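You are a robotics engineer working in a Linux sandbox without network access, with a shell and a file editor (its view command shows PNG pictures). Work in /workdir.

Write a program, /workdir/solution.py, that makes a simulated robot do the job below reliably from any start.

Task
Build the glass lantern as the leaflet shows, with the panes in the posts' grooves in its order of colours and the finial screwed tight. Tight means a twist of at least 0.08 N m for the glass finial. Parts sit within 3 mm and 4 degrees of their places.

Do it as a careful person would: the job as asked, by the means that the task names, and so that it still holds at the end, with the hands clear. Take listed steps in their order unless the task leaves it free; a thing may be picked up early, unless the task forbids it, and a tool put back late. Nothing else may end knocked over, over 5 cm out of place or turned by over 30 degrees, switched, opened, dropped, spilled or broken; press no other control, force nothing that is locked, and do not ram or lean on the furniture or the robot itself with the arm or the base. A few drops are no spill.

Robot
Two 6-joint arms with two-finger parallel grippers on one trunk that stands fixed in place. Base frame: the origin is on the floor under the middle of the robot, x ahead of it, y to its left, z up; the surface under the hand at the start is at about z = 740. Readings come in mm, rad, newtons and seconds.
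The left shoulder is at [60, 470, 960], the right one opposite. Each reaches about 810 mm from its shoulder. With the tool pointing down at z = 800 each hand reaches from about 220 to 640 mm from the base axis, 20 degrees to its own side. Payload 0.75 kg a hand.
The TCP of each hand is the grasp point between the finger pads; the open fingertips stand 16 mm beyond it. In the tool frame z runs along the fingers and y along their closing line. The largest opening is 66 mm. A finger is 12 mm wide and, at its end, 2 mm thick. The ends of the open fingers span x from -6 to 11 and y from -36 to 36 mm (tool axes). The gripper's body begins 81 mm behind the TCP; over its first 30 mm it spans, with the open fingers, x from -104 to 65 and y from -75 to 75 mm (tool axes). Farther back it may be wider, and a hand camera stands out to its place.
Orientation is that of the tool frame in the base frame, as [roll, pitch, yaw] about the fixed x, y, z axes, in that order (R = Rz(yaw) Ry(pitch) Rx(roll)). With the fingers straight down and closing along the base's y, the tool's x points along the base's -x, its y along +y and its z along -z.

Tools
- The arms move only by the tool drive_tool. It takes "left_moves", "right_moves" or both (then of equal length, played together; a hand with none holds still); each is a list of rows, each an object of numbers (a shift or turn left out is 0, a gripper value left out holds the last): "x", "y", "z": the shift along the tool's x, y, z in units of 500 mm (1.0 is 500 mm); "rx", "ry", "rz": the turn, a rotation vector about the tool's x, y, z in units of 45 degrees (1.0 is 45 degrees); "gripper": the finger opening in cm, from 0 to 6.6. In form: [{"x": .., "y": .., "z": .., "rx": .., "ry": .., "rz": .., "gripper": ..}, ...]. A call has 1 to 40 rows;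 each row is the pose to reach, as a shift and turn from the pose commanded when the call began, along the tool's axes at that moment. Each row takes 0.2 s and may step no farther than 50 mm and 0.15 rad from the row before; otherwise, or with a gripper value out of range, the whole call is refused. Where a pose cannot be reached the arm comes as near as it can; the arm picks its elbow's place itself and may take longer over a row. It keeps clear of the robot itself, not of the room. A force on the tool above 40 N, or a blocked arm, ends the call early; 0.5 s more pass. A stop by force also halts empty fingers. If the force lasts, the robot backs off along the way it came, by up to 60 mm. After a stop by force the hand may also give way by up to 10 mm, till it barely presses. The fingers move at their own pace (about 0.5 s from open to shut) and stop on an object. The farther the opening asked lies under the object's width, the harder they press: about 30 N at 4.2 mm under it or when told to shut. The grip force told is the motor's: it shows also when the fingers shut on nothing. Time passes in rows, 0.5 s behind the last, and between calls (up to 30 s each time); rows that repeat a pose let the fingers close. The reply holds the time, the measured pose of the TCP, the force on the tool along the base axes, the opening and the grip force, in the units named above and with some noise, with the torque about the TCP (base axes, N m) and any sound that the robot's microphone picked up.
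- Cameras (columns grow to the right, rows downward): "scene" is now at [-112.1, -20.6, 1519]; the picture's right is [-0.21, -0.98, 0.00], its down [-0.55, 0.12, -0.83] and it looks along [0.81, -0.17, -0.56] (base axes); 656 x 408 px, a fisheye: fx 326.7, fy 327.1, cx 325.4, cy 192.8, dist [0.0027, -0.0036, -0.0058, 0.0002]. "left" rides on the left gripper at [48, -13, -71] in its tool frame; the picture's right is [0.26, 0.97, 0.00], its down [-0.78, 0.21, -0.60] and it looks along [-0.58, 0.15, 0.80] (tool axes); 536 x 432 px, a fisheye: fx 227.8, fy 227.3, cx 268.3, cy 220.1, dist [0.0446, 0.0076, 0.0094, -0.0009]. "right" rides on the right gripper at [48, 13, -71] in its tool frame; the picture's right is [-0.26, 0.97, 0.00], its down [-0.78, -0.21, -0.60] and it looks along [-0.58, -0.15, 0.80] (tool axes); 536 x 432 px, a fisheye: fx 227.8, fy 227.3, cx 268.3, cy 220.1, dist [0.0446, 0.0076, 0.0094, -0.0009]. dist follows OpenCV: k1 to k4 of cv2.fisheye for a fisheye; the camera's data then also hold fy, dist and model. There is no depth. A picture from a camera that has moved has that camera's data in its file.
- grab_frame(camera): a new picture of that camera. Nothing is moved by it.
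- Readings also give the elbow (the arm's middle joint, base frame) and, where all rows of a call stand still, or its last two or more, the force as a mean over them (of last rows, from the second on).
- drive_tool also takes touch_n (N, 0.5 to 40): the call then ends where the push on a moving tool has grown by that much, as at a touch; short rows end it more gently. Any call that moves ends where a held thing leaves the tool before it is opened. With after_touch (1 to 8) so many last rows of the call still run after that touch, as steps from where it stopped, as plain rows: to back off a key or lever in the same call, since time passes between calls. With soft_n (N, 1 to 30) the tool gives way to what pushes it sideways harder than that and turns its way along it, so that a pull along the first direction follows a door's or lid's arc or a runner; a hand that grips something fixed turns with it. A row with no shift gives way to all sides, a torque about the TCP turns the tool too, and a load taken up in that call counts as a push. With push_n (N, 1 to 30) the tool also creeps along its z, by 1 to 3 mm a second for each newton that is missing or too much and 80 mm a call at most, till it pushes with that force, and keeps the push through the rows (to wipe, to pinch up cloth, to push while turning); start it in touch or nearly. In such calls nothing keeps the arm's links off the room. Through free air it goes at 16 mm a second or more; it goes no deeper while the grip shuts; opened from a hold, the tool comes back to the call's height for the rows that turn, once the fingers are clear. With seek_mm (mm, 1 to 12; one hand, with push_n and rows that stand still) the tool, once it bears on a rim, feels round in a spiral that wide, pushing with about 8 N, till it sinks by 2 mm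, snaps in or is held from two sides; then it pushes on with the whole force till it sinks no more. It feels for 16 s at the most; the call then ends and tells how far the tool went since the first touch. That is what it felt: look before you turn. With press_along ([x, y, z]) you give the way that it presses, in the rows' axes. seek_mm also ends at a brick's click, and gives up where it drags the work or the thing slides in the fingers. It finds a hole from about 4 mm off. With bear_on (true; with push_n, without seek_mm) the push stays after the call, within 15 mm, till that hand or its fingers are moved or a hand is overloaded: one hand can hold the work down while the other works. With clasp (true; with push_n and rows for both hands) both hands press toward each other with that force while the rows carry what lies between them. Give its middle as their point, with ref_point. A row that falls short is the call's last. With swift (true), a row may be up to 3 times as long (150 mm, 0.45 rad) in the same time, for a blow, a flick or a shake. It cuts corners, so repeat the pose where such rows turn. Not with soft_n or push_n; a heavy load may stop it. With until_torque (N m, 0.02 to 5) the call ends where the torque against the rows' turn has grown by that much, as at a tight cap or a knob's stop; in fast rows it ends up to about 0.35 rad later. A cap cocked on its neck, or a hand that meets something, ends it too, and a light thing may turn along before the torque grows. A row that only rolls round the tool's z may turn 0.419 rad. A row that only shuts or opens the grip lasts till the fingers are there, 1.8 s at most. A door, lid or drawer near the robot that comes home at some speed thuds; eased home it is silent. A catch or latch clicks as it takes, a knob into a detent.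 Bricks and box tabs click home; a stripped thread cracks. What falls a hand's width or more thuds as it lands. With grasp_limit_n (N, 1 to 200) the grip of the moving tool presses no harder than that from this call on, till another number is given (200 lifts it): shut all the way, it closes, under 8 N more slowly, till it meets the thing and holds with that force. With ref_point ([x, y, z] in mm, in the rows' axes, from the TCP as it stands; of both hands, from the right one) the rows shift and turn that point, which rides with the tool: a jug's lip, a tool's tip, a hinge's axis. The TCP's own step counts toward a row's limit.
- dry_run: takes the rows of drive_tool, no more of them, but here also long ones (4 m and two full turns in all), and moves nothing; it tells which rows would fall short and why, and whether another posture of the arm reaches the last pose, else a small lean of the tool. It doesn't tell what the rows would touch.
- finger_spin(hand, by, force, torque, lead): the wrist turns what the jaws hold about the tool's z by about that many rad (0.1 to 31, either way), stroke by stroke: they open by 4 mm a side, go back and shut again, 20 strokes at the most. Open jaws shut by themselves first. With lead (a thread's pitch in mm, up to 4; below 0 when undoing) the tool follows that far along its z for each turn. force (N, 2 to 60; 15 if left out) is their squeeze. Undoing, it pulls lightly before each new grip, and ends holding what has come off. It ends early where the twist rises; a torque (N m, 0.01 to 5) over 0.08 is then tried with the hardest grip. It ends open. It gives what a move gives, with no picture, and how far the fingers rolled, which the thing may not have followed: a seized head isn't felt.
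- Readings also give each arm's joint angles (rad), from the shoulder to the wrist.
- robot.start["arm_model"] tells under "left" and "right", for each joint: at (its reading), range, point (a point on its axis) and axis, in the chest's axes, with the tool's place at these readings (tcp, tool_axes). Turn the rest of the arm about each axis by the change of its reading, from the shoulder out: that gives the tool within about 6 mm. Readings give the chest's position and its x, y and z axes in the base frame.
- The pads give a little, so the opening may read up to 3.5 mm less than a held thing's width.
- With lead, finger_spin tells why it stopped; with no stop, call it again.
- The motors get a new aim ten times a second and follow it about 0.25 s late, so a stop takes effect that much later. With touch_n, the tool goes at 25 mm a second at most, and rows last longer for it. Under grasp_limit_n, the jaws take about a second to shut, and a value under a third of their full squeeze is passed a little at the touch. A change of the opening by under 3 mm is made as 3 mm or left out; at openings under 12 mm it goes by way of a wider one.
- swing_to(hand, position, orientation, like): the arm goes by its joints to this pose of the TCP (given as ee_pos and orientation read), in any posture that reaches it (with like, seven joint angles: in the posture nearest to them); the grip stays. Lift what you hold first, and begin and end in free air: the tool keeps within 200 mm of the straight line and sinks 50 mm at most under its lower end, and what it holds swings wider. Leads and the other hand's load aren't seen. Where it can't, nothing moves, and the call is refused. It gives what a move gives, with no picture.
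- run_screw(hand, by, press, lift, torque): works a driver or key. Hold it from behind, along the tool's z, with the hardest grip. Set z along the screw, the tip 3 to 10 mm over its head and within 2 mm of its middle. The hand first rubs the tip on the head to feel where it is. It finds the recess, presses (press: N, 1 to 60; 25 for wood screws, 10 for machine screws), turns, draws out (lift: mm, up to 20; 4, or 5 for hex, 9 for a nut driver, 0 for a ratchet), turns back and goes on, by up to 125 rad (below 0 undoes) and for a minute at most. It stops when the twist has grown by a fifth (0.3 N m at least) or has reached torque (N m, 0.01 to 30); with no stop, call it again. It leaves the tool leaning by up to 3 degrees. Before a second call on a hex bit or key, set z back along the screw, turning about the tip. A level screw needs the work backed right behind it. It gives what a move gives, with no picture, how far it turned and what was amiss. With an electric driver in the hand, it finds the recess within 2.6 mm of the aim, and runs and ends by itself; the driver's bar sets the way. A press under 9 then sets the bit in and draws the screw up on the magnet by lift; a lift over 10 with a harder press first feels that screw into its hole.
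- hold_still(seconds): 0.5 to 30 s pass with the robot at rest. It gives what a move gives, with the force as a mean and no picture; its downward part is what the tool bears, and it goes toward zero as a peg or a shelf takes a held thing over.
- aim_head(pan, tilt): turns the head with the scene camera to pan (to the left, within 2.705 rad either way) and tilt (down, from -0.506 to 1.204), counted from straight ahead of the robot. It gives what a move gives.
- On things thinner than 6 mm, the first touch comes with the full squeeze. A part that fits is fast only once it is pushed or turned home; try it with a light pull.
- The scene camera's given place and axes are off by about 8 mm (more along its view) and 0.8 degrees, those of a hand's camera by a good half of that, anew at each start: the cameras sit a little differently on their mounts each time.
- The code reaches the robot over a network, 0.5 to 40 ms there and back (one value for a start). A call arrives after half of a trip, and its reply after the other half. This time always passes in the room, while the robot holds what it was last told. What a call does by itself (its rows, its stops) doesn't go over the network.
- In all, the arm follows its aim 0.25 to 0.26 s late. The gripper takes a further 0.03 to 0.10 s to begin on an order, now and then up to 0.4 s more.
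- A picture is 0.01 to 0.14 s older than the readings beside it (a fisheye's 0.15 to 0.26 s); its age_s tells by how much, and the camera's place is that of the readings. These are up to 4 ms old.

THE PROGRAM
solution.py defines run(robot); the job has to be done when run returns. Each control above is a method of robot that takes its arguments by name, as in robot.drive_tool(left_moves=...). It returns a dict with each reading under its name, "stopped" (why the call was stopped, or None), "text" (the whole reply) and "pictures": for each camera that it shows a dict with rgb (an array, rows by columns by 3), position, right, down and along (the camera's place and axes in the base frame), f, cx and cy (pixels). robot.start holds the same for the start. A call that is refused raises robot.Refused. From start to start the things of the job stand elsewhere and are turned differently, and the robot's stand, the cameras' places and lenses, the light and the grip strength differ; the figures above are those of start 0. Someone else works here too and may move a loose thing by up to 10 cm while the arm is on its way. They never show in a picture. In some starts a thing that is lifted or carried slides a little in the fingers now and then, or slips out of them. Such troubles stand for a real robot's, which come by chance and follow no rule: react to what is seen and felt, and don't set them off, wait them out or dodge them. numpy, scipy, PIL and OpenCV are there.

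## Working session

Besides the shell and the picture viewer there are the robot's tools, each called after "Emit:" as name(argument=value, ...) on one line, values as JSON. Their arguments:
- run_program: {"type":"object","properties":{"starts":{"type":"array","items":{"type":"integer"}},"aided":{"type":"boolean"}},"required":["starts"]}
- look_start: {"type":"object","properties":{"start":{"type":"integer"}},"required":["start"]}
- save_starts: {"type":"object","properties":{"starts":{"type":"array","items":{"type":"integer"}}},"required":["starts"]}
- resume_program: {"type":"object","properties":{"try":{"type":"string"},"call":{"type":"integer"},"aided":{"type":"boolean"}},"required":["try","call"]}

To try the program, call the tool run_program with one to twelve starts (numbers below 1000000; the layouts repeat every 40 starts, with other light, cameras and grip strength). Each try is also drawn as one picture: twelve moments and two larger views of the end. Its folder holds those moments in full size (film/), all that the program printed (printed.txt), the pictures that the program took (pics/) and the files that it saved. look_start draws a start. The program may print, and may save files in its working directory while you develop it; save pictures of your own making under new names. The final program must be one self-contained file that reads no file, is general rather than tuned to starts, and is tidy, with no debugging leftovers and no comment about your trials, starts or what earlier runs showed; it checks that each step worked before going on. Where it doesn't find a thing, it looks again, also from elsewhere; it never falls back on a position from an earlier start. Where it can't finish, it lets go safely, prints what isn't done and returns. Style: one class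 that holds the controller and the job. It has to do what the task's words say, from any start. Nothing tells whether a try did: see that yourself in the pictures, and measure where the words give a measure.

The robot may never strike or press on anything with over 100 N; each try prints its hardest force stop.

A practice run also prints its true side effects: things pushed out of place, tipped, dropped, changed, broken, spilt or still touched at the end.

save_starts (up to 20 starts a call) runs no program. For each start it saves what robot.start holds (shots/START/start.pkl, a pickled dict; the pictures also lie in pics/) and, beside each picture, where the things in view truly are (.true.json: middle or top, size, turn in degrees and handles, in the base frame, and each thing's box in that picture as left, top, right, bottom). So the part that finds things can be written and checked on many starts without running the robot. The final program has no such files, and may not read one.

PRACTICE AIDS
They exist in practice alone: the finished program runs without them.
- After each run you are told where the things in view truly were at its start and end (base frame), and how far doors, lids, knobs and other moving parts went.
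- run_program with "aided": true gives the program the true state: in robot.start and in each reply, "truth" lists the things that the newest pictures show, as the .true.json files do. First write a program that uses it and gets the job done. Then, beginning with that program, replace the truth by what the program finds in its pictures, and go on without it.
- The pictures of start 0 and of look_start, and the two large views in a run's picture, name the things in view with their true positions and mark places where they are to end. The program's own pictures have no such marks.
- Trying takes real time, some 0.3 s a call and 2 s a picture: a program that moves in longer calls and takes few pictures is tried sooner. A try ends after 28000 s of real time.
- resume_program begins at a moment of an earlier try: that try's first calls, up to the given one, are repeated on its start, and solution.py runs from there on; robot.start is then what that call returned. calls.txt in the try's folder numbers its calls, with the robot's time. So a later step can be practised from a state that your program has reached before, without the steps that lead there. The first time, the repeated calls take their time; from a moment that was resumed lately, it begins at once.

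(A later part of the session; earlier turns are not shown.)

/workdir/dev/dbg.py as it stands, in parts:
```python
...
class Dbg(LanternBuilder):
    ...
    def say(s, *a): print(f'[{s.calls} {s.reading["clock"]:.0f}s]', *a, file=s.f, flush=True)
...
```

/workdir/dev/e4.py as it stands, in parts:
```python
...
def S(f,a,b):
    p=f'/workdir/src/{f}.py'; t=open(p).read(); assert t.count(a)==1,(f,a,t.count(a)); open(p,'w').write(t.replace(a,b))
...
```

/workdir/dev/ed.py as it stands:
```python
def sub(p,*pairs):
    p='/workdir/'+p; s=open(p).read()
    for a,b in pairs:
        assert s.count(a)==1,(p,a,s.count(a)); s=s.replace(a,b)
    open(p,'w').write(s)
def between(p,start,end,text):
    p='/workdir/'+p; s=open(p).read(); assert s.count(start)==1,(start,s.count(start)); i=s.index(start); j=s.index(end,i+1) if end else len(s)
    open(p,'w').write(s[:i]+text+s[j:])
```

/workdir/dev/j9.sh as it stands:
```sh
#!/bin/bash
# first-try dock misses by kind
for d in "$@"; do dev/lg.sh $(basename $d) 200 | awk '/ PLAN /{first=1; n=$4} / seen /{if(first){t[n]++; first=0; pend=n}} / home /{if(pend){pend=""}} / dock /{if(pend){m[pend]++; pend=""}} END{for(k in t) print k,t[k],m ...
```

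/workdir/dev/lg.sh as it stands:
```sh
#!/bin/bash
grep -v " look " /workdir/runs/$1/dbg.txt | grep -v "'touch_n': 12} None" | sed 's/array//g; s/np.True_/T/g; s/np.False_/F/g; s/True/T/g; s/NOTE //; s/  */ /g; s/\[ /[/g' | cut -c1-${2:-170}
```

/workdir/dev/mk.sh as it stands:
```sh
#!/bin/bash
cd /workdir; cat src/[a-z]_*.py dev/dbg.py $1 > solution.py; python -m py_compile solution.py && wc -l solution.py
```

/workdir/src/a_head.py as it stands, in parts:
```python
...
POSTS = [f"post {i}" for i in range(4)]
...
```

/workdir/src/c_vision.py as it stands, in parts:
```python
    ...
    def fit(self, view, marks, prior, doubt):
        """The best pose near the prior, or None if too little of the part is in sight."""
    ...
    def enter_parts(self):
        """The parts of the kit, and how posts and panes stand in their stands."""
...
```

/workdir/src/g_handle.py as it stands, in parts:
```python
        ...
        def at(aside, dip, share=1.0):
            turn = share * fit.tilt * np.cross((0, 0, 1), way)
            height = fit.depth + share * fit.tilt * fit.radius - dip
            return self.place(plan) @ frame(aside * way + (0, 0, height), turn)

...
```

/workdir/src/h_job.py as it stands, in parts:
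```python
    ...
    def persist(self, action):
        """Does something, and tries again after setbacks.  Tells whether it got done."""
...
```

```bash
cd /workdir/dev; python - <<'EOF'
from e4 import *
S(G,'''        strokes = [stroke for dip in (1.0, 2.2, 3.4, 4.6) for stroke in ((at(off, dip), 0 * push), (at(fit.on, dip), push))]
''','''        strokes = [stroke for dip in (1.0, 2.2, 3.4, 4.6)
                   for stroke in ((at(off, dip - 1.7), 0 * push), (at(off, dip), 0 * push), (at(fit.on, dip), push))]
''')
EOF
cat > xl.py <<'EOF'
def light_show(s, v): s.say('look', v.n, v.camera, ', '.join(s.notes)); s.notes = []
Dbg.show = light_show
EOF
cat > x20.py <<'EOF'
def job(b):
    b.enter_parts(); going = b.persist(b.unfold) and b.persist(b.survey)
    for _ in range(30):
        if going and not all(map(b.is_fitted, POSTS)): going = b.persist(b.step)
    b.persist(b.clear_hands)
EOF
cd ..; dev/mk.sh "dev/xl.py dev/x20.py"; uptime
```

```text
2010 solution.py
 00:18:52 up 17:56,  0 users,  load average: 0.06, 0.08, 0.13
```

Emit:
run_program(starts=[498,519,513,516,506,482,494,509,512,499])

```text
start 498: the program ran to its end; ended at 396 s after 219 calls; force stops 0; side effects: none; picture: runs/049_start498/film.png
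truly, at the start (base frame, mm): lantern plinth middle [484.0, 50.0, 755.0], turned -92.0 degrees; grooved corner post middle [529.0, 334.0, 812.0], turned -109.0 degrees; grooved corner post middle [511.0, 282.0, 812.0], turned -109.0 degrees; grooved corner post middle [493.0, 229.0, 812.0], turned -19.0 degrees; grooved corner post middle [476.0, 177.0, 812.0], turned 161.0 degrees; teal lantern pane middle [685.0, -182.0, 802.0], turned -96.0 degrees; yellow lantern pane middle [605.0, -173.0, 802.0], turned -96.0 degrees; red lantern pane middle [669.0, -293.0, 802.0], turned -96.0 degrees; blue lantern pane middle [593.0, -285.0, 802.0], turned -96.0 degrees; battery tea light middle [434.0, -290.0, 759.0], turned 55.0 degrees; lantern roof middle [638.0, 48.0, 765.0], turned 82.0 degrees; glass finial middle [379.0, -29.0, 754.0], turned -109.0 degrees; post stand middle [502.0, 256.0, 751.0], turned -109.0 degrees; pane stand middle [637.0, -233.0, 753.0], turned -96.0 degrees
truly, at the end (base frame, mm): lantern plinth middle [406.0, -63.0, 755.0], turned -89.0 degrees; grooved corner post middle [362.0, -20.0, 814.0], turned -89.0 degrees; grooved corner post middle [448.0, -19.0, 814.0], turned -179.0 degrees; grooved corner post middle [364.0, -106.0, 814.0], turned 1.0 degrees; grooved corner post middle [449.0, -105.0, 814.0], turned 91.0 degrees; teal lantern pane middle [624.0, -339.0, 802.0], turned -94.0 degrees; yellow lantern pane middle [550.0, -335.0, 802.0], turned -94.0 degrees; red lantern pane middle [620.0, -451.0, 802.0], turned -94.0 degrees; blue lantern pane middle [539.0, -448.0, 802.0], turned -95.0 degrees; battery tea light middle [406.0, -63.0, 783.0], turned 53.0 degrees; lantern roof middle [638.0, 48.0, 765.0], turned 82.0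 degrees; glass finial middle [378.0, -394.0, 754.0], turned -109.0 degrees; pane stand middle [583.0, -394.0, 753.0], turned -94.0 degrees; post stand middle [501.0, 256.0, 751.0], turned -109.0 degrees
Setback: the tea light is not seen where it should be

start 519: the program ran to its end; ended at 666 s after 365 calls; force stops 0; side effects: none; picture: runs/049_start519/film.png
truly, at the start (base frame, mm): lantern plinth middle [376.0, -60.0, 755.0], turned -95.0 degrees; grooved corner post middle [556.0, 195.0, 812.0], turned -68.0 degrees; grooved corner post middle [577.0, 144.0, 812.0], turned -68.0 degrees; grooved corner post middle [598.0, 93.0, 812.0], turned 22.0 degrees; grooved corner post middle [619.0, 42.0, 812.0], turned -158.0 degrees; teal lantern pane middle [582.0, -164.0, 802.0], turned -90.0 degrees; yellow lantern pane middle [502.0, -164.0, 802.0], turned -90.0 degrees; red lantern pane middle [578.0, -276.0, 802.0], turned -90.0 degrees; blue lantern pane middle [502.0, -276.0, 802.0], turned -90.0 degrees; battery tea light middle [402.0, -190.0, 759.0], turned 64.0 degrees; lantern roof middle [424.0, 236.0, 765.0], turned 13.0 degrees; glass finial middle [671.0, -79.0, 754.0], turned -158.0 degrees; pane stand middle [540.0, -220.0, 753.0], turned -90.0 degrees
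truly, at the end (base frame, mm): lantern plinth middle [360.0, -56.0, 755.0], turned -100.0 degrees; grooved corner post middle [394.0, -106.0, 814.0], turned 79.0 degrees; grooved corner post middle [410.0, -22.0, 814.0], turned 169.0 degrees; grooved corner post middle [310.0, -91.0, 814.0], turned -10.0 degrees; grooved corner post middle [326.0, -6.0, 814.0], turned -101.0 degrees; teal lantern pane middle [583.0, -208.0, 802.0], turned -91.0 degrees; yellow lantern pane middle [504.0, -206.0, 802.0], turned -91.0 degrees; red lantern pane middle [579.0, -322.0, 802.0], turned -90.0 degrees; blue lantern pane middle [502.0, -318.0, 802.0], turned -91.0 degrees; battery tea light middle [361.0, -56.0, 783.0], turned 72.0 degrees; lantern roof middle [424.0, 236.0, 765.0], turned 13.0 degrees; glass finial middle [671.0, -79.0, 754.0], turned -158.0 degrees
Setback: the grooves of post 3 face another way

start 513: the program ran to its end; ended at 371 s after 216 calls; force stops 0; side effects: none; picture: runs/049_start513/film.png
truly, at the start (base frame, mm): lantern plinth middle [407.0, 50.0, 755.0], turned -168.0 degrees; grooved corner post middle [627.0, 292.0, 812.0], turned -92.0 degrees; grooved corner post middle [626.0, 237.0, 812.0], turned -92.0 degrees; grooved corner post middle [625.0, 182.0, 812.0], turned -2.0 degrees; grooved corner post middle [623.0, 127.0, 812.0], turned 178.0 degrees; teal lantern pane middle [582.0, -114.0, 802.0], turned -90.0 degrees; yellow lantern pane middle [502.0, -114.0, 802.0], turned -90.0 degrees; red lantern pane middle [578.0, -226.0, 802.0], turned -90.0 degrees; blue lantern pane middle [502.0, -226.0, 802.0], turned -90.0 degrees; battery tea light middle [390.0, -188.0, 759.0], turned 150.0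 degrees; lantern roof middle [441.0, 277.0, 765.0], turned 33.0 degrees; glass finial middle [517.0, -12.0, 754.0], turned -91.0 degrees; pane stand middle [540.0, -170.0, 753.0], turned -90.0 degrees; post stand middle [625.0, 210.0, 751.0], turned -92.0 degrees
truly, at the end (base frame, mm): lantern plinth middle [357.0, -37.0, 755.0], turned 178.0 degrees; grooved corner post middle [402.0, 4.0, 814.0], turned 178.0 degrees; grooved corner post middle [316.0, 7.0, 814.0], turned -93.0 degrees; grooved corner post middle [313.0, -79.0, 814.0], turned -3.0 degrees; grooved corner post middle [399.0, -82.0, 814.0], turned 86.0 degrees; teal lantern pane middle [568.0, -160.0, 802.0], turned -92.0 degrees; yellow lantern pane middle [488.0, -156.0, 802.0], turned -92.0 degrees; red lantern pane middle [563.0, -274.0, 802.0], turned -91.0 degrees; blue lantern pane middle [486.0, -268.0, 802.0], turned -92.0 degrees; battery tea light middle [358.0, -38.0, 783.0], turned 149.0 degrees; lantern roof middle [441.0, 277.0, 765.0], turned 33.0 degrees; glass finial middle [323.0, -320.0, 754.0], turned 180.0 degrees

start 516: the program ran to its end; ended at 274 s after 160 calls; force stops 0; side effects: none; picture: runs/049_start516/film.png
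truly, at the start (base frame, mm): lantern plinth middle [322.0, 35.0, 755.0], turned -87.0 degrees; grooved corner post middle [522.0, 373.0, 812.0], turned -78.0 degrees; grooved corner post middle [533.0, 319.0, 812.0], turned -78.0 degrees; grooved corner post middle [544.0, 265.0, 812.0], turned 12.0 degrees; grooved corner post middle [555.0, 212.0, 812.0], turned -168.0 degrees; teal lantern pane middle [415.0, -128.0, 802.0], turned -50.0 degrees; yellow lantern pane middle [353.0, -179.0, 802.0], turned -50.0 degrees; red lantern pane middle [484.0, -216.0, 802.0], turned -50.0 degrees; blue lantern pane middle [425.0, -265.0, 802.0], turned -50.0 degrees; battery tea light middle [447.0, 30.0, 759.0], turned 127.0 degrees; lantern roof middle [348.0, 218.0, 765.0], turned 6.0 degrees; glass finial middle [269.0, -79.0, 754.0], turned -98.0 degrees; pane stand middle [419.0, -198.0, 753.0], turned -50.0 degrees; post stand middle [538.0, 292.0, 751.0], turned -78.0 degrees; lantern leaflet middle [781.0, 55.0, 873.0], turned -105.0 degrees
truly, at the end (base frame, mm): lantern plinth middle [302.0, 29.0, 755.0], turned -69.0 degrees; grooved corner post middle [326.0, 85.0, 814.0], turned -159.0 degrees; grooved corner post middle [246.0, 54.0, 814.0], turned -69.0 degrees; grooved corner post middle [277.0, -27.0, 814.0], turned 22.0 degrees; grooved corner post middle [357.0, 5.0, 814.0], turned 111.0 degrees; teal lantern pane middle [415.0, -128.0, 802.0], turned -50.0 degrees; yellow lantern pane middle [353.0, -179.0, 802.0], turned -50.0 degrees; red lantern pane middle [484.0, -216.0, 802.0], turned -50.0 degrees; blue lantern pane middle [425.0, -265.0, 802.0], turned -50.0 degrees; battery tea light middle [302.0, 29.0, 783.0], turned 142.0 degrees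; lantern roof middle [348.0, 218.0, 765.0], turned 6.0 degrees; glass finial middle [357.0, 353.0, 754.0], turned -119.0 degrees; pane stand middle [419.0, -198.0, 753.0], turned -50.0 degrees; post stand middle [536.0, 292.0, 751.0], turned -78.0 degrees

start 506: the program ran to its end; ended at 369 s after 201 calls; force stops 0; side effects: none; picture: runs/049_start506/film.png
truly, at the start (base frame, mm): lantern plinth middle [379.0, -94.0, 755.0], turned -69.0 degrees; grooved corner post middle [603.0, 334.0, 812.0], turned -87.0 degrees; grooved corner post middle [606.0, 279.0, 812.0], turned -87.0 degrees; grooved corner post middle [609.0, 224.0, 812.0], turned 3.0 degrees; grooved corner post middle [611.0, 169.0, 812.0], turned -177.0 degrees; teal lantern pane middle [603.0, -178.0, 802.0], turned -89.0 degrees; yellow lantern pane middle [523.0, -180.0, 802.0], turned -89.0 degrees; red lantern pane middle [602.0, -290.0, 802.0], turned -89.0 degrees; blue lantern pane middle [525.0, -292.0, 802.0], turned -89.0 degrees; battery tea light middle [439.0, -259.0, 759.0], turned -156.0 degrees; lantern roof middle [413.0, 130.0, 765.0], turned 53.0 degrees; glass finial middle [618.0, -58.0, 754.0], turned -95.0 degrees; pane stand middle [562.0, -235.0, 753.0], turned -89.0 degrees; post stand middle [607.0, 251.0, 751.0], turned -87.0 degrees
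truly, at the end (base frame, mm): lantern plinth middle [355.0, -62.0, 755.0], turned -83.0 degrees; grooved corner post middle [393.0, -15.0, 814.0], turned -173.0 degrees; grooved corner post middle [307.0, -25.0, 814.0], turned -85.0 degrees; grooved corner post middle [317.0, -110.0, 814.0], turned 7.0 degrees; grooved corner post middle [402.0, -100.0, 814.0], turned 96.0 degrees; teal lantern pane middle [585.0, -216.0, 802.0], turned -87.0 degrees; yellow lantern pane middle [504.0, -221.0, 802.0], turned -87.0 degrees; red lantern pane middle [586.0, -329.0, 802.0], turned -87.0 degrees; blue lantern pane middle [509.0, -335.0, 802.0], turned -88.0 degrees; battery tea light middle [355.0, -63.0, 783.0], turned -120.0 degrees; lantern roof middle [413.0, 130.0, 765.0], turned 53.0 degrees; glass finial middle [618.0, -58.0, 754.0], turned -95.0 degrees
Setback: stopped in row 4 (right hand): the held thing left the tool; the commanded pose is now the measured one

start 482: the program ran to its end; ended at 380 s after 207 calls; force stops 0; side effects: none; picture: runs/049_start482/film.png
truly, at the start (base frame, mm): lantern plinth middle [377.0, 79.0, 755.0], turned -120.0 degrees; grooved corner post middle [515.0, 436.0, 812.0], turned -83.0 degrees; grooved corner post middle [522.0, 382.0, 812.0], turned -83.0 degrees; grooved corner post middle [529.0, 327.0, 812.0], turned 7.0 degrees; grooved corner post middle [536.0, 273.0, 812.0], turned -173.0 degrees; teal lantern pane middle [639.0, 17.0, 802.0], turned -99.0 degrees; yellow lantern pane middle [560.0, 29.0, 802.0], turned -99.0 degrees; red lantern pane middle [619.0, -93.0, 802.0], turned -99.0 degrees; blue lantern pane middle [543.0, -82.0, 802.0], turned -99.0 degrees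; battery tea light middle [346.0, -50.0, 759.0], turned 67.0 degrees; lantern roof middle [402.0, 363.0, 765.0], turned -89.0 degrees; glass finial middle [706.0, -188.0, 754.0], turned -139.0 degrees; post stand middle [526.0, 355.0, 751.0], turned -83.0 degrees; pane stand middle [590.0, -32.0, 753.0], turned -99.0 degrees; lantern leaflet middle [814.0, 184.0, 873.0], turned -90.0 degrees
truly, at the end (base frame, mm): lantern plinth middle [352.0, -45.0, 755.0], turned -89.0 degrees; grooved corner post middle [309.0, -2.0, 814.0], turned -89.0 degrees; grooved corner post middle [394.0, -1.0, 814.0], turned -179.0 degrees; grooved corner post middle [310.0, -88.0, 814.0], turned 1.0 degrees; grooved corner post middle [395.0, -87.0, 814.0], turned 91.0 degrees; teal lantern pane middle [575.0, -138.0, 802.0], turned -96.0 degrees; yellow lantern pane middle [498.0, -130.0, 802.0], turned -96.0 degrees; red lantern pane middle [559.0, -249.0, 802.0], turned -96.0 degrees; blue lantern pane middle [482.0, -243.0, 802.0], turned -97.0 degrees; battery tea light middle [352.0, -45.0, 783.0], turned 72.0 degrees; lantern roof middle [402.0, 363.0, 765.0], turned -89.0 degrees; post stand middle [523.0, 354.0, 751.0], turned -82.0 degrees

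start 494: the program ran to its end; ended at 310 s after 168 calls; force stops 0; side effects: none; picture: runs/049_start494/film.png
truly, at the start (base frame, mm): lantern plinth middle [386.0, 87.0, 755.0], turned 81.0 degrees; grooved corner post middle [547.0, 337.0, 812.0], turned -83.0 degrees; grooved corner post middle [554.0, 283.0, 812.0], turned -83.0 degrees; grooved corner post middle [561.0, 228.0, 812.0], turned 7.0 degrees; grooved corner post middle [569.0, 174.0, 812.0], turned -173.0 degrees; teal lantern pane middle [565.0, -100.0, 802.0], turned -101.0 degrees; yellow lantern pane middle [487.0, -84.0, 802.0], turned -101.0 degrees; red lantern pane middle [540.0, -209.0, 802.0], turned -101.0 degrees; blue lantern pane middle [465.0, -194.0, 802.0], turned -101.0 degrees; battery tea light middle [647.0, -191.0, 759.0], turned 44.0 degrees; lantern roof middle [392.0, 324.0, 765.0], turned -44.0 degrees; glass finial middle [395.0, -78.0, 754.0], turned -9.0 degrees; pane stand middle [513.0, -147.0, 753.0], turned -101.0 degrees
truly, at the end (base frame, mm): lantern plinth middle [381.0, -57.0, 755.0], turned 90.0 degrees; grooved corner post middle [424.0, -14.0, 814.0], turned 178.0 degrees; grooved corner post middle [338.0, -14.0, 814.0], turned -90.0 degrees; grooved corner post middle [338.0, -100.0, 814.0], turned 0.0 degrees; grooved corner post middle [424.0, -100.0, 814.0], turned 88.0 degrees; teal lantern pane middle [565.0, -100.0, 802.0], turned -101.0 degrees; yellow lantern pane middle [487.0, -84.0, 802.0], turned -101.0 degrees; red lantern pane middle [540.0, -209.0, 802.0], turned -101.0 degrees; blue lantern pane middle [465.0, -194.0, 802.0], turned -101.0 degrees; battery tea light middle [382.0, -57.0, 783.0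], turned -10.0 degrees; lantern roof middle [392.0, 324.0, 765.0], turned -44.0 degrees; glass finial middle [348.0, -321.0, 754.0], turned -15.0 degrees

start 509: the program ran to its end; ended at 430 s after 239 calls; force stops 0; side effects: none; picture: runs/049_start509/film.png
truly, at the start (base frame, mm): lantern plinth middle [383.0, 64.0, 755.0], turned -108.0 degrees; grooved corner post middle [588.0, 374.0, 812.0], turned -81.0 degrees; grooved corner post middle [597.0, 320.0, 812.0], turned -81.0 degrees; grooved corner post middle [606.0, 266.0, 812.0], turned 9.0 degrees; grooved corner post middle [615.0, 211.0, 812.0], turned -171.0 degrees; teal lantern pane middle [595.0, -34.0, 802.0], turned -91.0 degrees; yellow lantern pane middle [515.0, -33.0, 802.0], turned -91.0 degrees; red lantern pane middle [590.0, -146.0, 802.0], turned -91.0 degrees; blue lantern pane middle [514.0, -145.0, 802.0], turned -91.0 degrees; battery tea light middle [437.0, -173.0, 759.0], turned 58.0 degrees; lantern roof middle [395.0, 338.0, 765.0], turned 55.0 degrees; glass finial middle [547.0, 58.0, 754.0], turned 126.0 degrees; pane stand middle [552.0, -89.0, 753.0], turned -91.0 degrees
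truly, at the end (base frame, mm): lantern plinth middle [356.0, -38.0, 755.0], turned -89.0 degrees; grooved corner post middle [312.0, 4.0, 814.0], turned -89.0 degrees; grooved corner post middle [398.0, 6.0, 814.0], turned -178.0 degrees; grooved corner post middle [314.0, -82.0, 814.0], turned 1.0 degrees; grooved corner post middle [400.0, -80.0, 814.0], turned 90.0 degrees; teal lantern pane middle [568.0, -159.0, 802.0], turned -88.0 degrees; yellow lantern pane middle [487.0, -161.0, 802.0], turned -89.0 degrees; red lantern pane middle [567.0, -271.0, 802.0], turned -88.0 degrees; blue lantern pane middle [491.0, -276.0, 802.0], turned -89.0 degrees; battery tea light middle [356.0, -39.0, 783.0], turned 78.0 degrees; lantern roof middle [395.0, 338.0, 765.0], turned 55.0 degrees; glass finial middle [381.0, -296.0, 754.0], turned -162.0 degrees

start 512: the program ran to its end; ended at 415 s after 233 calls; force stops 0; side effects: none; picture: runs/049_start512/film.png
truly, at the start (base frame, mm): lantern plinth middle [400.0, 51.0, 755.0], turned -94.0 degrees; grooved corner post middle [606.0, 245.0, 812.0], turned -101.0 degrees; grooved corner post middle [596.0, 190.0, 812.0], turned -101.0 degrees; grooved corner post middle [586.0, 136.0, 812.0], turned -11.0 degrees; grooved corner post middle [576.0, 82.0, 812.0], turned 169.0 degrees; teal lantern pane middle [573.0, -203.0, 802.0], turned -117.0 degrees; yellow lantern pane middle [501.0, -166.0, 802.0], turned -117.0 degrees; red lantern pane middle [518.0, -301.0, 802.0], turned -117.0 degrees; blue lantern pane middle [450.0, -266.0, 802.0], turned -117.0 degrees; battery tea light middle [362.0, -231.0, 759.0], turned -13.0 degrees; lantern roof middle [430.0, 243.0, 765.0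], turned -86.0 degrees; glass finial middle [397.0, -72.0, 754.0], turned -135.0 degrees; pane stand middle [510.0, -233.0, 753.0], turned -117.0 degrees; post stand middle [591.0, 163.0, 751.0], turned -101.0 degrees
truly, at the end (base frame, mm): lantern plinth middle [364.0, -47.0, 755.0], turned -88.0 degrees; grooved corner post middle [322.0, -92.0, 814.0], turned 3.0 degrees; grooved corner post middle [319.0, -6.0, 814.0], turned -86.0 degrees; grooved corner post middle [405.0, -3.0, 814.0], turned -178.0 degrees; grooved corner post middle [408.0, -88.0, 814.0], turned 92.0 degrees; teal lantern pane middle [573.0, -203.0, 802.0], turned -117.0 degrees; yellow lantern pane middle [501.0, -166.0, 802.0], turned -117.0 degrees; red lantern pane middle [518.0, -301.0, 802.0], turned -117.0 degrees; blue lantern pane middle [450.0, -266.0, 802.0], turned -117.0 degrees; battery tea light middle [364.0, -48.0, 783.0], turned -5.0 degrees; lantern roof middle [430.0, 243.0, 765.0], turned -86.0 degrees; glass finial middle [405.0, -398.0, 754.0], turned -113.0 degrees

start 499: the program ran to its end; ended at 435 s after 245 calls; force stops 0; side effects: none; picture: runs/049_start499/film.png
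truly, at the start (base frame, mm): lantern plinth middle [402.0, 6.0, 755.0], turned -178.0 degrees; grooved corner post middle [631.0, 182.0, 812.0], turned -105.0 degrees; grooved corner post middle [616.0, 129.0, 812.0], turned -105.0 degrees; grooved corner post middle [602.0, 76.0, 812.0], turned -15.0 degrees; grooved corner post middle [587.0, 23.0, 812.0], turned 165.0 degrees; teal lantern pane middle [519.0, -203.0, 802.0], turned -88.0 degrees; yellow lantern pane middle [439.0, -206.0, 802.0], turned -88.0 degrees; red lantern pane middle [519.0, -315.0, 802.0], turned -88.0 degrees; blue lantern pane middle [443.0, -318.0, 802.0], turned -88.0 degrees; battery tea light middle [488.0, 181.0, 759.0], turned 75.0 degrees; lantern roof middle [369.0, 156.0, 765.0], turned -171.0 degrees; glass finial middle [389.0, -110.0, 754.0], turned -89.0 degrees; pane stand middle [479.0, -261.0, 753.0], turned -88.0 degrees; post stand middle [609.0, 103.0, 751.0], turned -105.0 degrees
truly, at the end (base frame, mm): lantern plinth middle [356.0, -32.0, 755.0], turned -180.0 degrees; grooved corner post middle [398.0, 11.0, 814.0], turned -179.0 degrees; grooved corner post middle [312.0, 11.0, 814.0], turned -89.0 degrees; grooved corner post middle [313.0, -75.0, 814.0], turned 1.0 degrees; grooved corner post middle [399.0, -75.0, 814.0], turned 90.0 degrees; teal lantern pane middle [519.0, -203.0, 802.0], turned -88.0 degrees; yellow lantern pane middle [439.0, -206.0, 802.0], turned -88.0 degrees; red lantern pane middle [519.0, -315.0, 802.0], turned -88.0 degrees; blue lantern pane middle [443.0, -318.0, 802.0], turned -88.0 degrees; battery tea light middle [355.0, -31.0, 783.0], turned 81.0 degrees; lantern roof middle [369.0, 156.0, 765.0], turned -171.0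 degrees; glass finial middle [326.0, -300.0, 754.0], turned -80.0 degrees; pane stand middle [479.0, -261.0, 753.0], turned -88.0 degrees
Setback: the post 3 does not go in
```

```bash
cd /workdir; dev/j9.sh runs/049*; for d in runs/049*; do dev/lg.sh $(basename $d) 200 | grep -a "^[^ ]* [^ ]* \(dock post\|seen\|SETBACK\|PLAN\)" | awk '/PLAN/{p=($4=="post"); if(p) printf " | %s %s %s:",$7,$8,$9} /seen \[/{if(p) printf " (%s %s %s)", $4,$5,$6} /SETBACK/{printf " SB"}' | sed 's/\[//g; s/left/l/g; s/right/r/g'; echo; done
```

```text
tea 1/11; post 9/52; 
 | l 0.35 0.75: (2.9 1.3 10.4) | l 0.48 0.45: (1. -0.6 13.8) (0.3 0.3 8.5) | l 0.51 0.45: (0.4 -1.5 12.6) (-1.1 2. 11.4) | l 0.55 0.15: (0.4 0.3 9.7)
 | l 0.24 0.75: (0.1 1. 8.6) | l 0.45 0.6: (-0.3 -1. 11.5) | l 0.51 0.45: (-0.4 2.1 12.2) | l 0.55 0.15: (1. 0.6 8.6)
 SB | l 0.54 0.3: (-0.5 0.5 9.2) | l 0.17 0.45: (0.4 -0.5 8.6) | l 0.34 0.45: (-0.6 0.3 9.8) | r 0.55 0.15: (0.9 -0.9 9.1) | l 0.54 0.3: (1.3 -0.6 8.5)
 | l 0.23 0.9: (-2.3 0.9 14.5) (2.4 -0.1 14.2) (-3.6 -5. 14.4) (-0.5 -3.3 14.2) (-3.3 -4.2 14.3) (-2.8 0.5 14.1) SB | l 0.23 0.9: (-0.1 -0.2 11.2) | l 0.27 0.68: (0.1 -0.5 10.7) | l 0.43 0.6: (0.3 0.2 10.8) | l 0.45 0.6: (0.5 0.9 9.9)
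 SB | l 0.27 0.6: (0. -4.7 14.2) (0.6 -1.5 10.3) | l 0.37 0.75: (0.3 0.8 10.8) | l 0.52 0.3: (-0.3 0. 10.2) | l 0.53 0.3: (3.5 0.5 17.5) (0.8 -1.3 12.1)
 | l 0.41 0.68: (-1.9 0.7 9.) | l 0.45 0.6: (-0.1 -3.8 13.3) (0.5 -0.6 9.7) | l 0.54 0.3: (-0.6 0.3 9.8) | l 0.55 0.15: (1.2 -0.4 8.7)
 | l 0.54 0.3: (0.6 1. 8.7) | l 0.51 0.45: (1.5 0.2 12.7) (1.6 0.5 9.9) | l 0.37 0.75: (-0. 0.5 10.7) | r 0.54 0.3: (-0.7 -0.8 9.8) | r 0.55 0.15: (-0.7 1.1 8.5) | l 0.51 0.45: (0.5 0.9 9.4)
 | l 0.2 0.68: (-0.3 0.3 11.8) | l 0.37 0.75: (-0. -3.5 14.4) (-2. 1.4 15.6) (-0. 0.7 10.1) | l 0.51 0.45: (1. -0.5 10.5) | l 0.53 0.3: (-0.4 0.2 10.2)
 | l 0.54 0.3: (-1.1 0.6 9.9) | l 0.55 0.15: (0.7 0.5 9.3) | l 0.55 0.15: (-0.1 0.3 10.2) | l 0.55 0.15: (0.2 -0.6 10.5)
 | l 0.31 0.6: (-0.6 -0.7 10.8) | r 0.55 0.15: (0.6 0.7 9.3) | l 0.48 0.45: (-2.3 2.7 15.8) (-0.9 -0.7 9.) | l 0.51 0.45: (0.1 -1. 10.) | r 0.55 0.15: (-0.6 0.4 9.7) | r 0.55 0.15: (-0.5 0.4 9.3) | r 0.55 0.15: (0.3 0.9 9.2) | r 0.53 0.3: (-1. -0.6 9.1) | r 0.54 0.3: (0.7 -0.9 9.4) | r 0.55 0.15: (0.7 0.7 9.2) | l 0.11 0.9: SB | r 0.55 0.15: (0.1 0. 11.4) | l 0.15 0.9: (-0.6 -0.7 12.)
```

```bash
cd /workdir; ls; ls src dev; wc -l src/*; cat dev/final.py; cat dev/mk.sh
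```

```text
__pycache__
dev
pics
runs
shots
solution.py
src
start0
tmp
dev:
a1.py
a2.py
a3.py
a4.py
a5.py
a6.py
a7.py
a8.py
a9.py
b1.py
b2.py
b3.py
b4.py
b5.py
ba.py
base.py
dbg.py
dk.py
e1.py
e10.py
e11.py
e12.py
e13.py
e2.py
e3.py
e4.py
e5.py
e6.py
e7.py
e8.py
e9.py
ed.py
f1.py
f10.py
f11.py
f12.py
f13.py
f2.py
f3.py
f4.py
f5.py
f6.py
f7.py
f8.py
f9.py
final.py
fing.py
fronts.json
g1.py
g2.py
g3.py
h1.py
j1.py
j2.py
j3.py
j4.py
j5.py
j6.py
j7.py
j8.py
j9.sh
k1.py
lay.py
layouts.json
lg.sh
mk.sh
mock.py
montage.py
o1.py
o2.py
o3.py
o4.py
off.py
p1.py
p2.py
p3.py
p3s.sh
p4.py
p5.py
p6.py
p7.py
p8.py
plot.py
q1.py
q2.py
q3.py
q4.py
res.sh
rv.py
s1.py
s2.py
s3.py
sf.py
sh.py
shm.py
st.py
t1.py
tab.py
tr.py
v1.py
vis.py
w1.py
x1.py
x10.py
x11.py
x12.py
x13.py
x14.py
x15.py
x16.py
x17.py
x18.py
x19.py
x2.py
x20.py
x3.py
x4.py
x5.py
x6.py
x7.py
x8.py
x9.py
xc.py
xl.py
z1.py

src:
a_head.py
b_state.py
c_vision.py
d_move.py
e_plan.py
f_find.py
g_handle.py
h_job.py
   404 src/a_head.py
   159 src/b_state.py
   323 src/c_vision.py
   168 src/d_move.py
   315 src/e_plan.py
   156 src/f_find.py
   359 src/g_handle.py
    59 src/h_job.py
  1943 total
"""Makes the final solution.py from src, without the hooks."""
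import glob, re, sys
text = "".join(open(f).read() for f in sorted(glob.glob("/workdir/src/[a-z]_*.py")))
text = re.sub(r"    def (report\w*|note)\(self, \*a\):\n        pass\n\n?", "", text)
text = re.sub(r"(?m)^ +self\.(report\w*|note)\(.*\)\n", "", text)
text = text.replace("view = self.confirm(self.look(hand, name, *posts), name)", "self.confirm(self.look(hand, name, *posts), name)")
text = text.replace("""        offset = self.between("roof", "finial")[:3, 3] - (0, 0, FINIAL_HOME)
        return offset
""", """        return self.between("roof", "finial")[:3, 3] - (0, 0, FINIAL_HOME)
""")
text = text.rstrip() + "\n\n\ndef run(robot):\n    LanternBuilder(robot).build()\n"
assert "note(" not in text and "report" not in text
open(sys.argv[1] if len(sys.argv) > 1 else "/workdir/solution.py", "w").write(text)
print(len(text.splitlines()), "lines; longest", max(map(len, text.splitlines())))
#!/bin/bash
cd /workdir; cat src/[a-z]_*.py dev/dbg.py $1 > solution.py; python -m py_compile solution.py && wc -l solution.py
```

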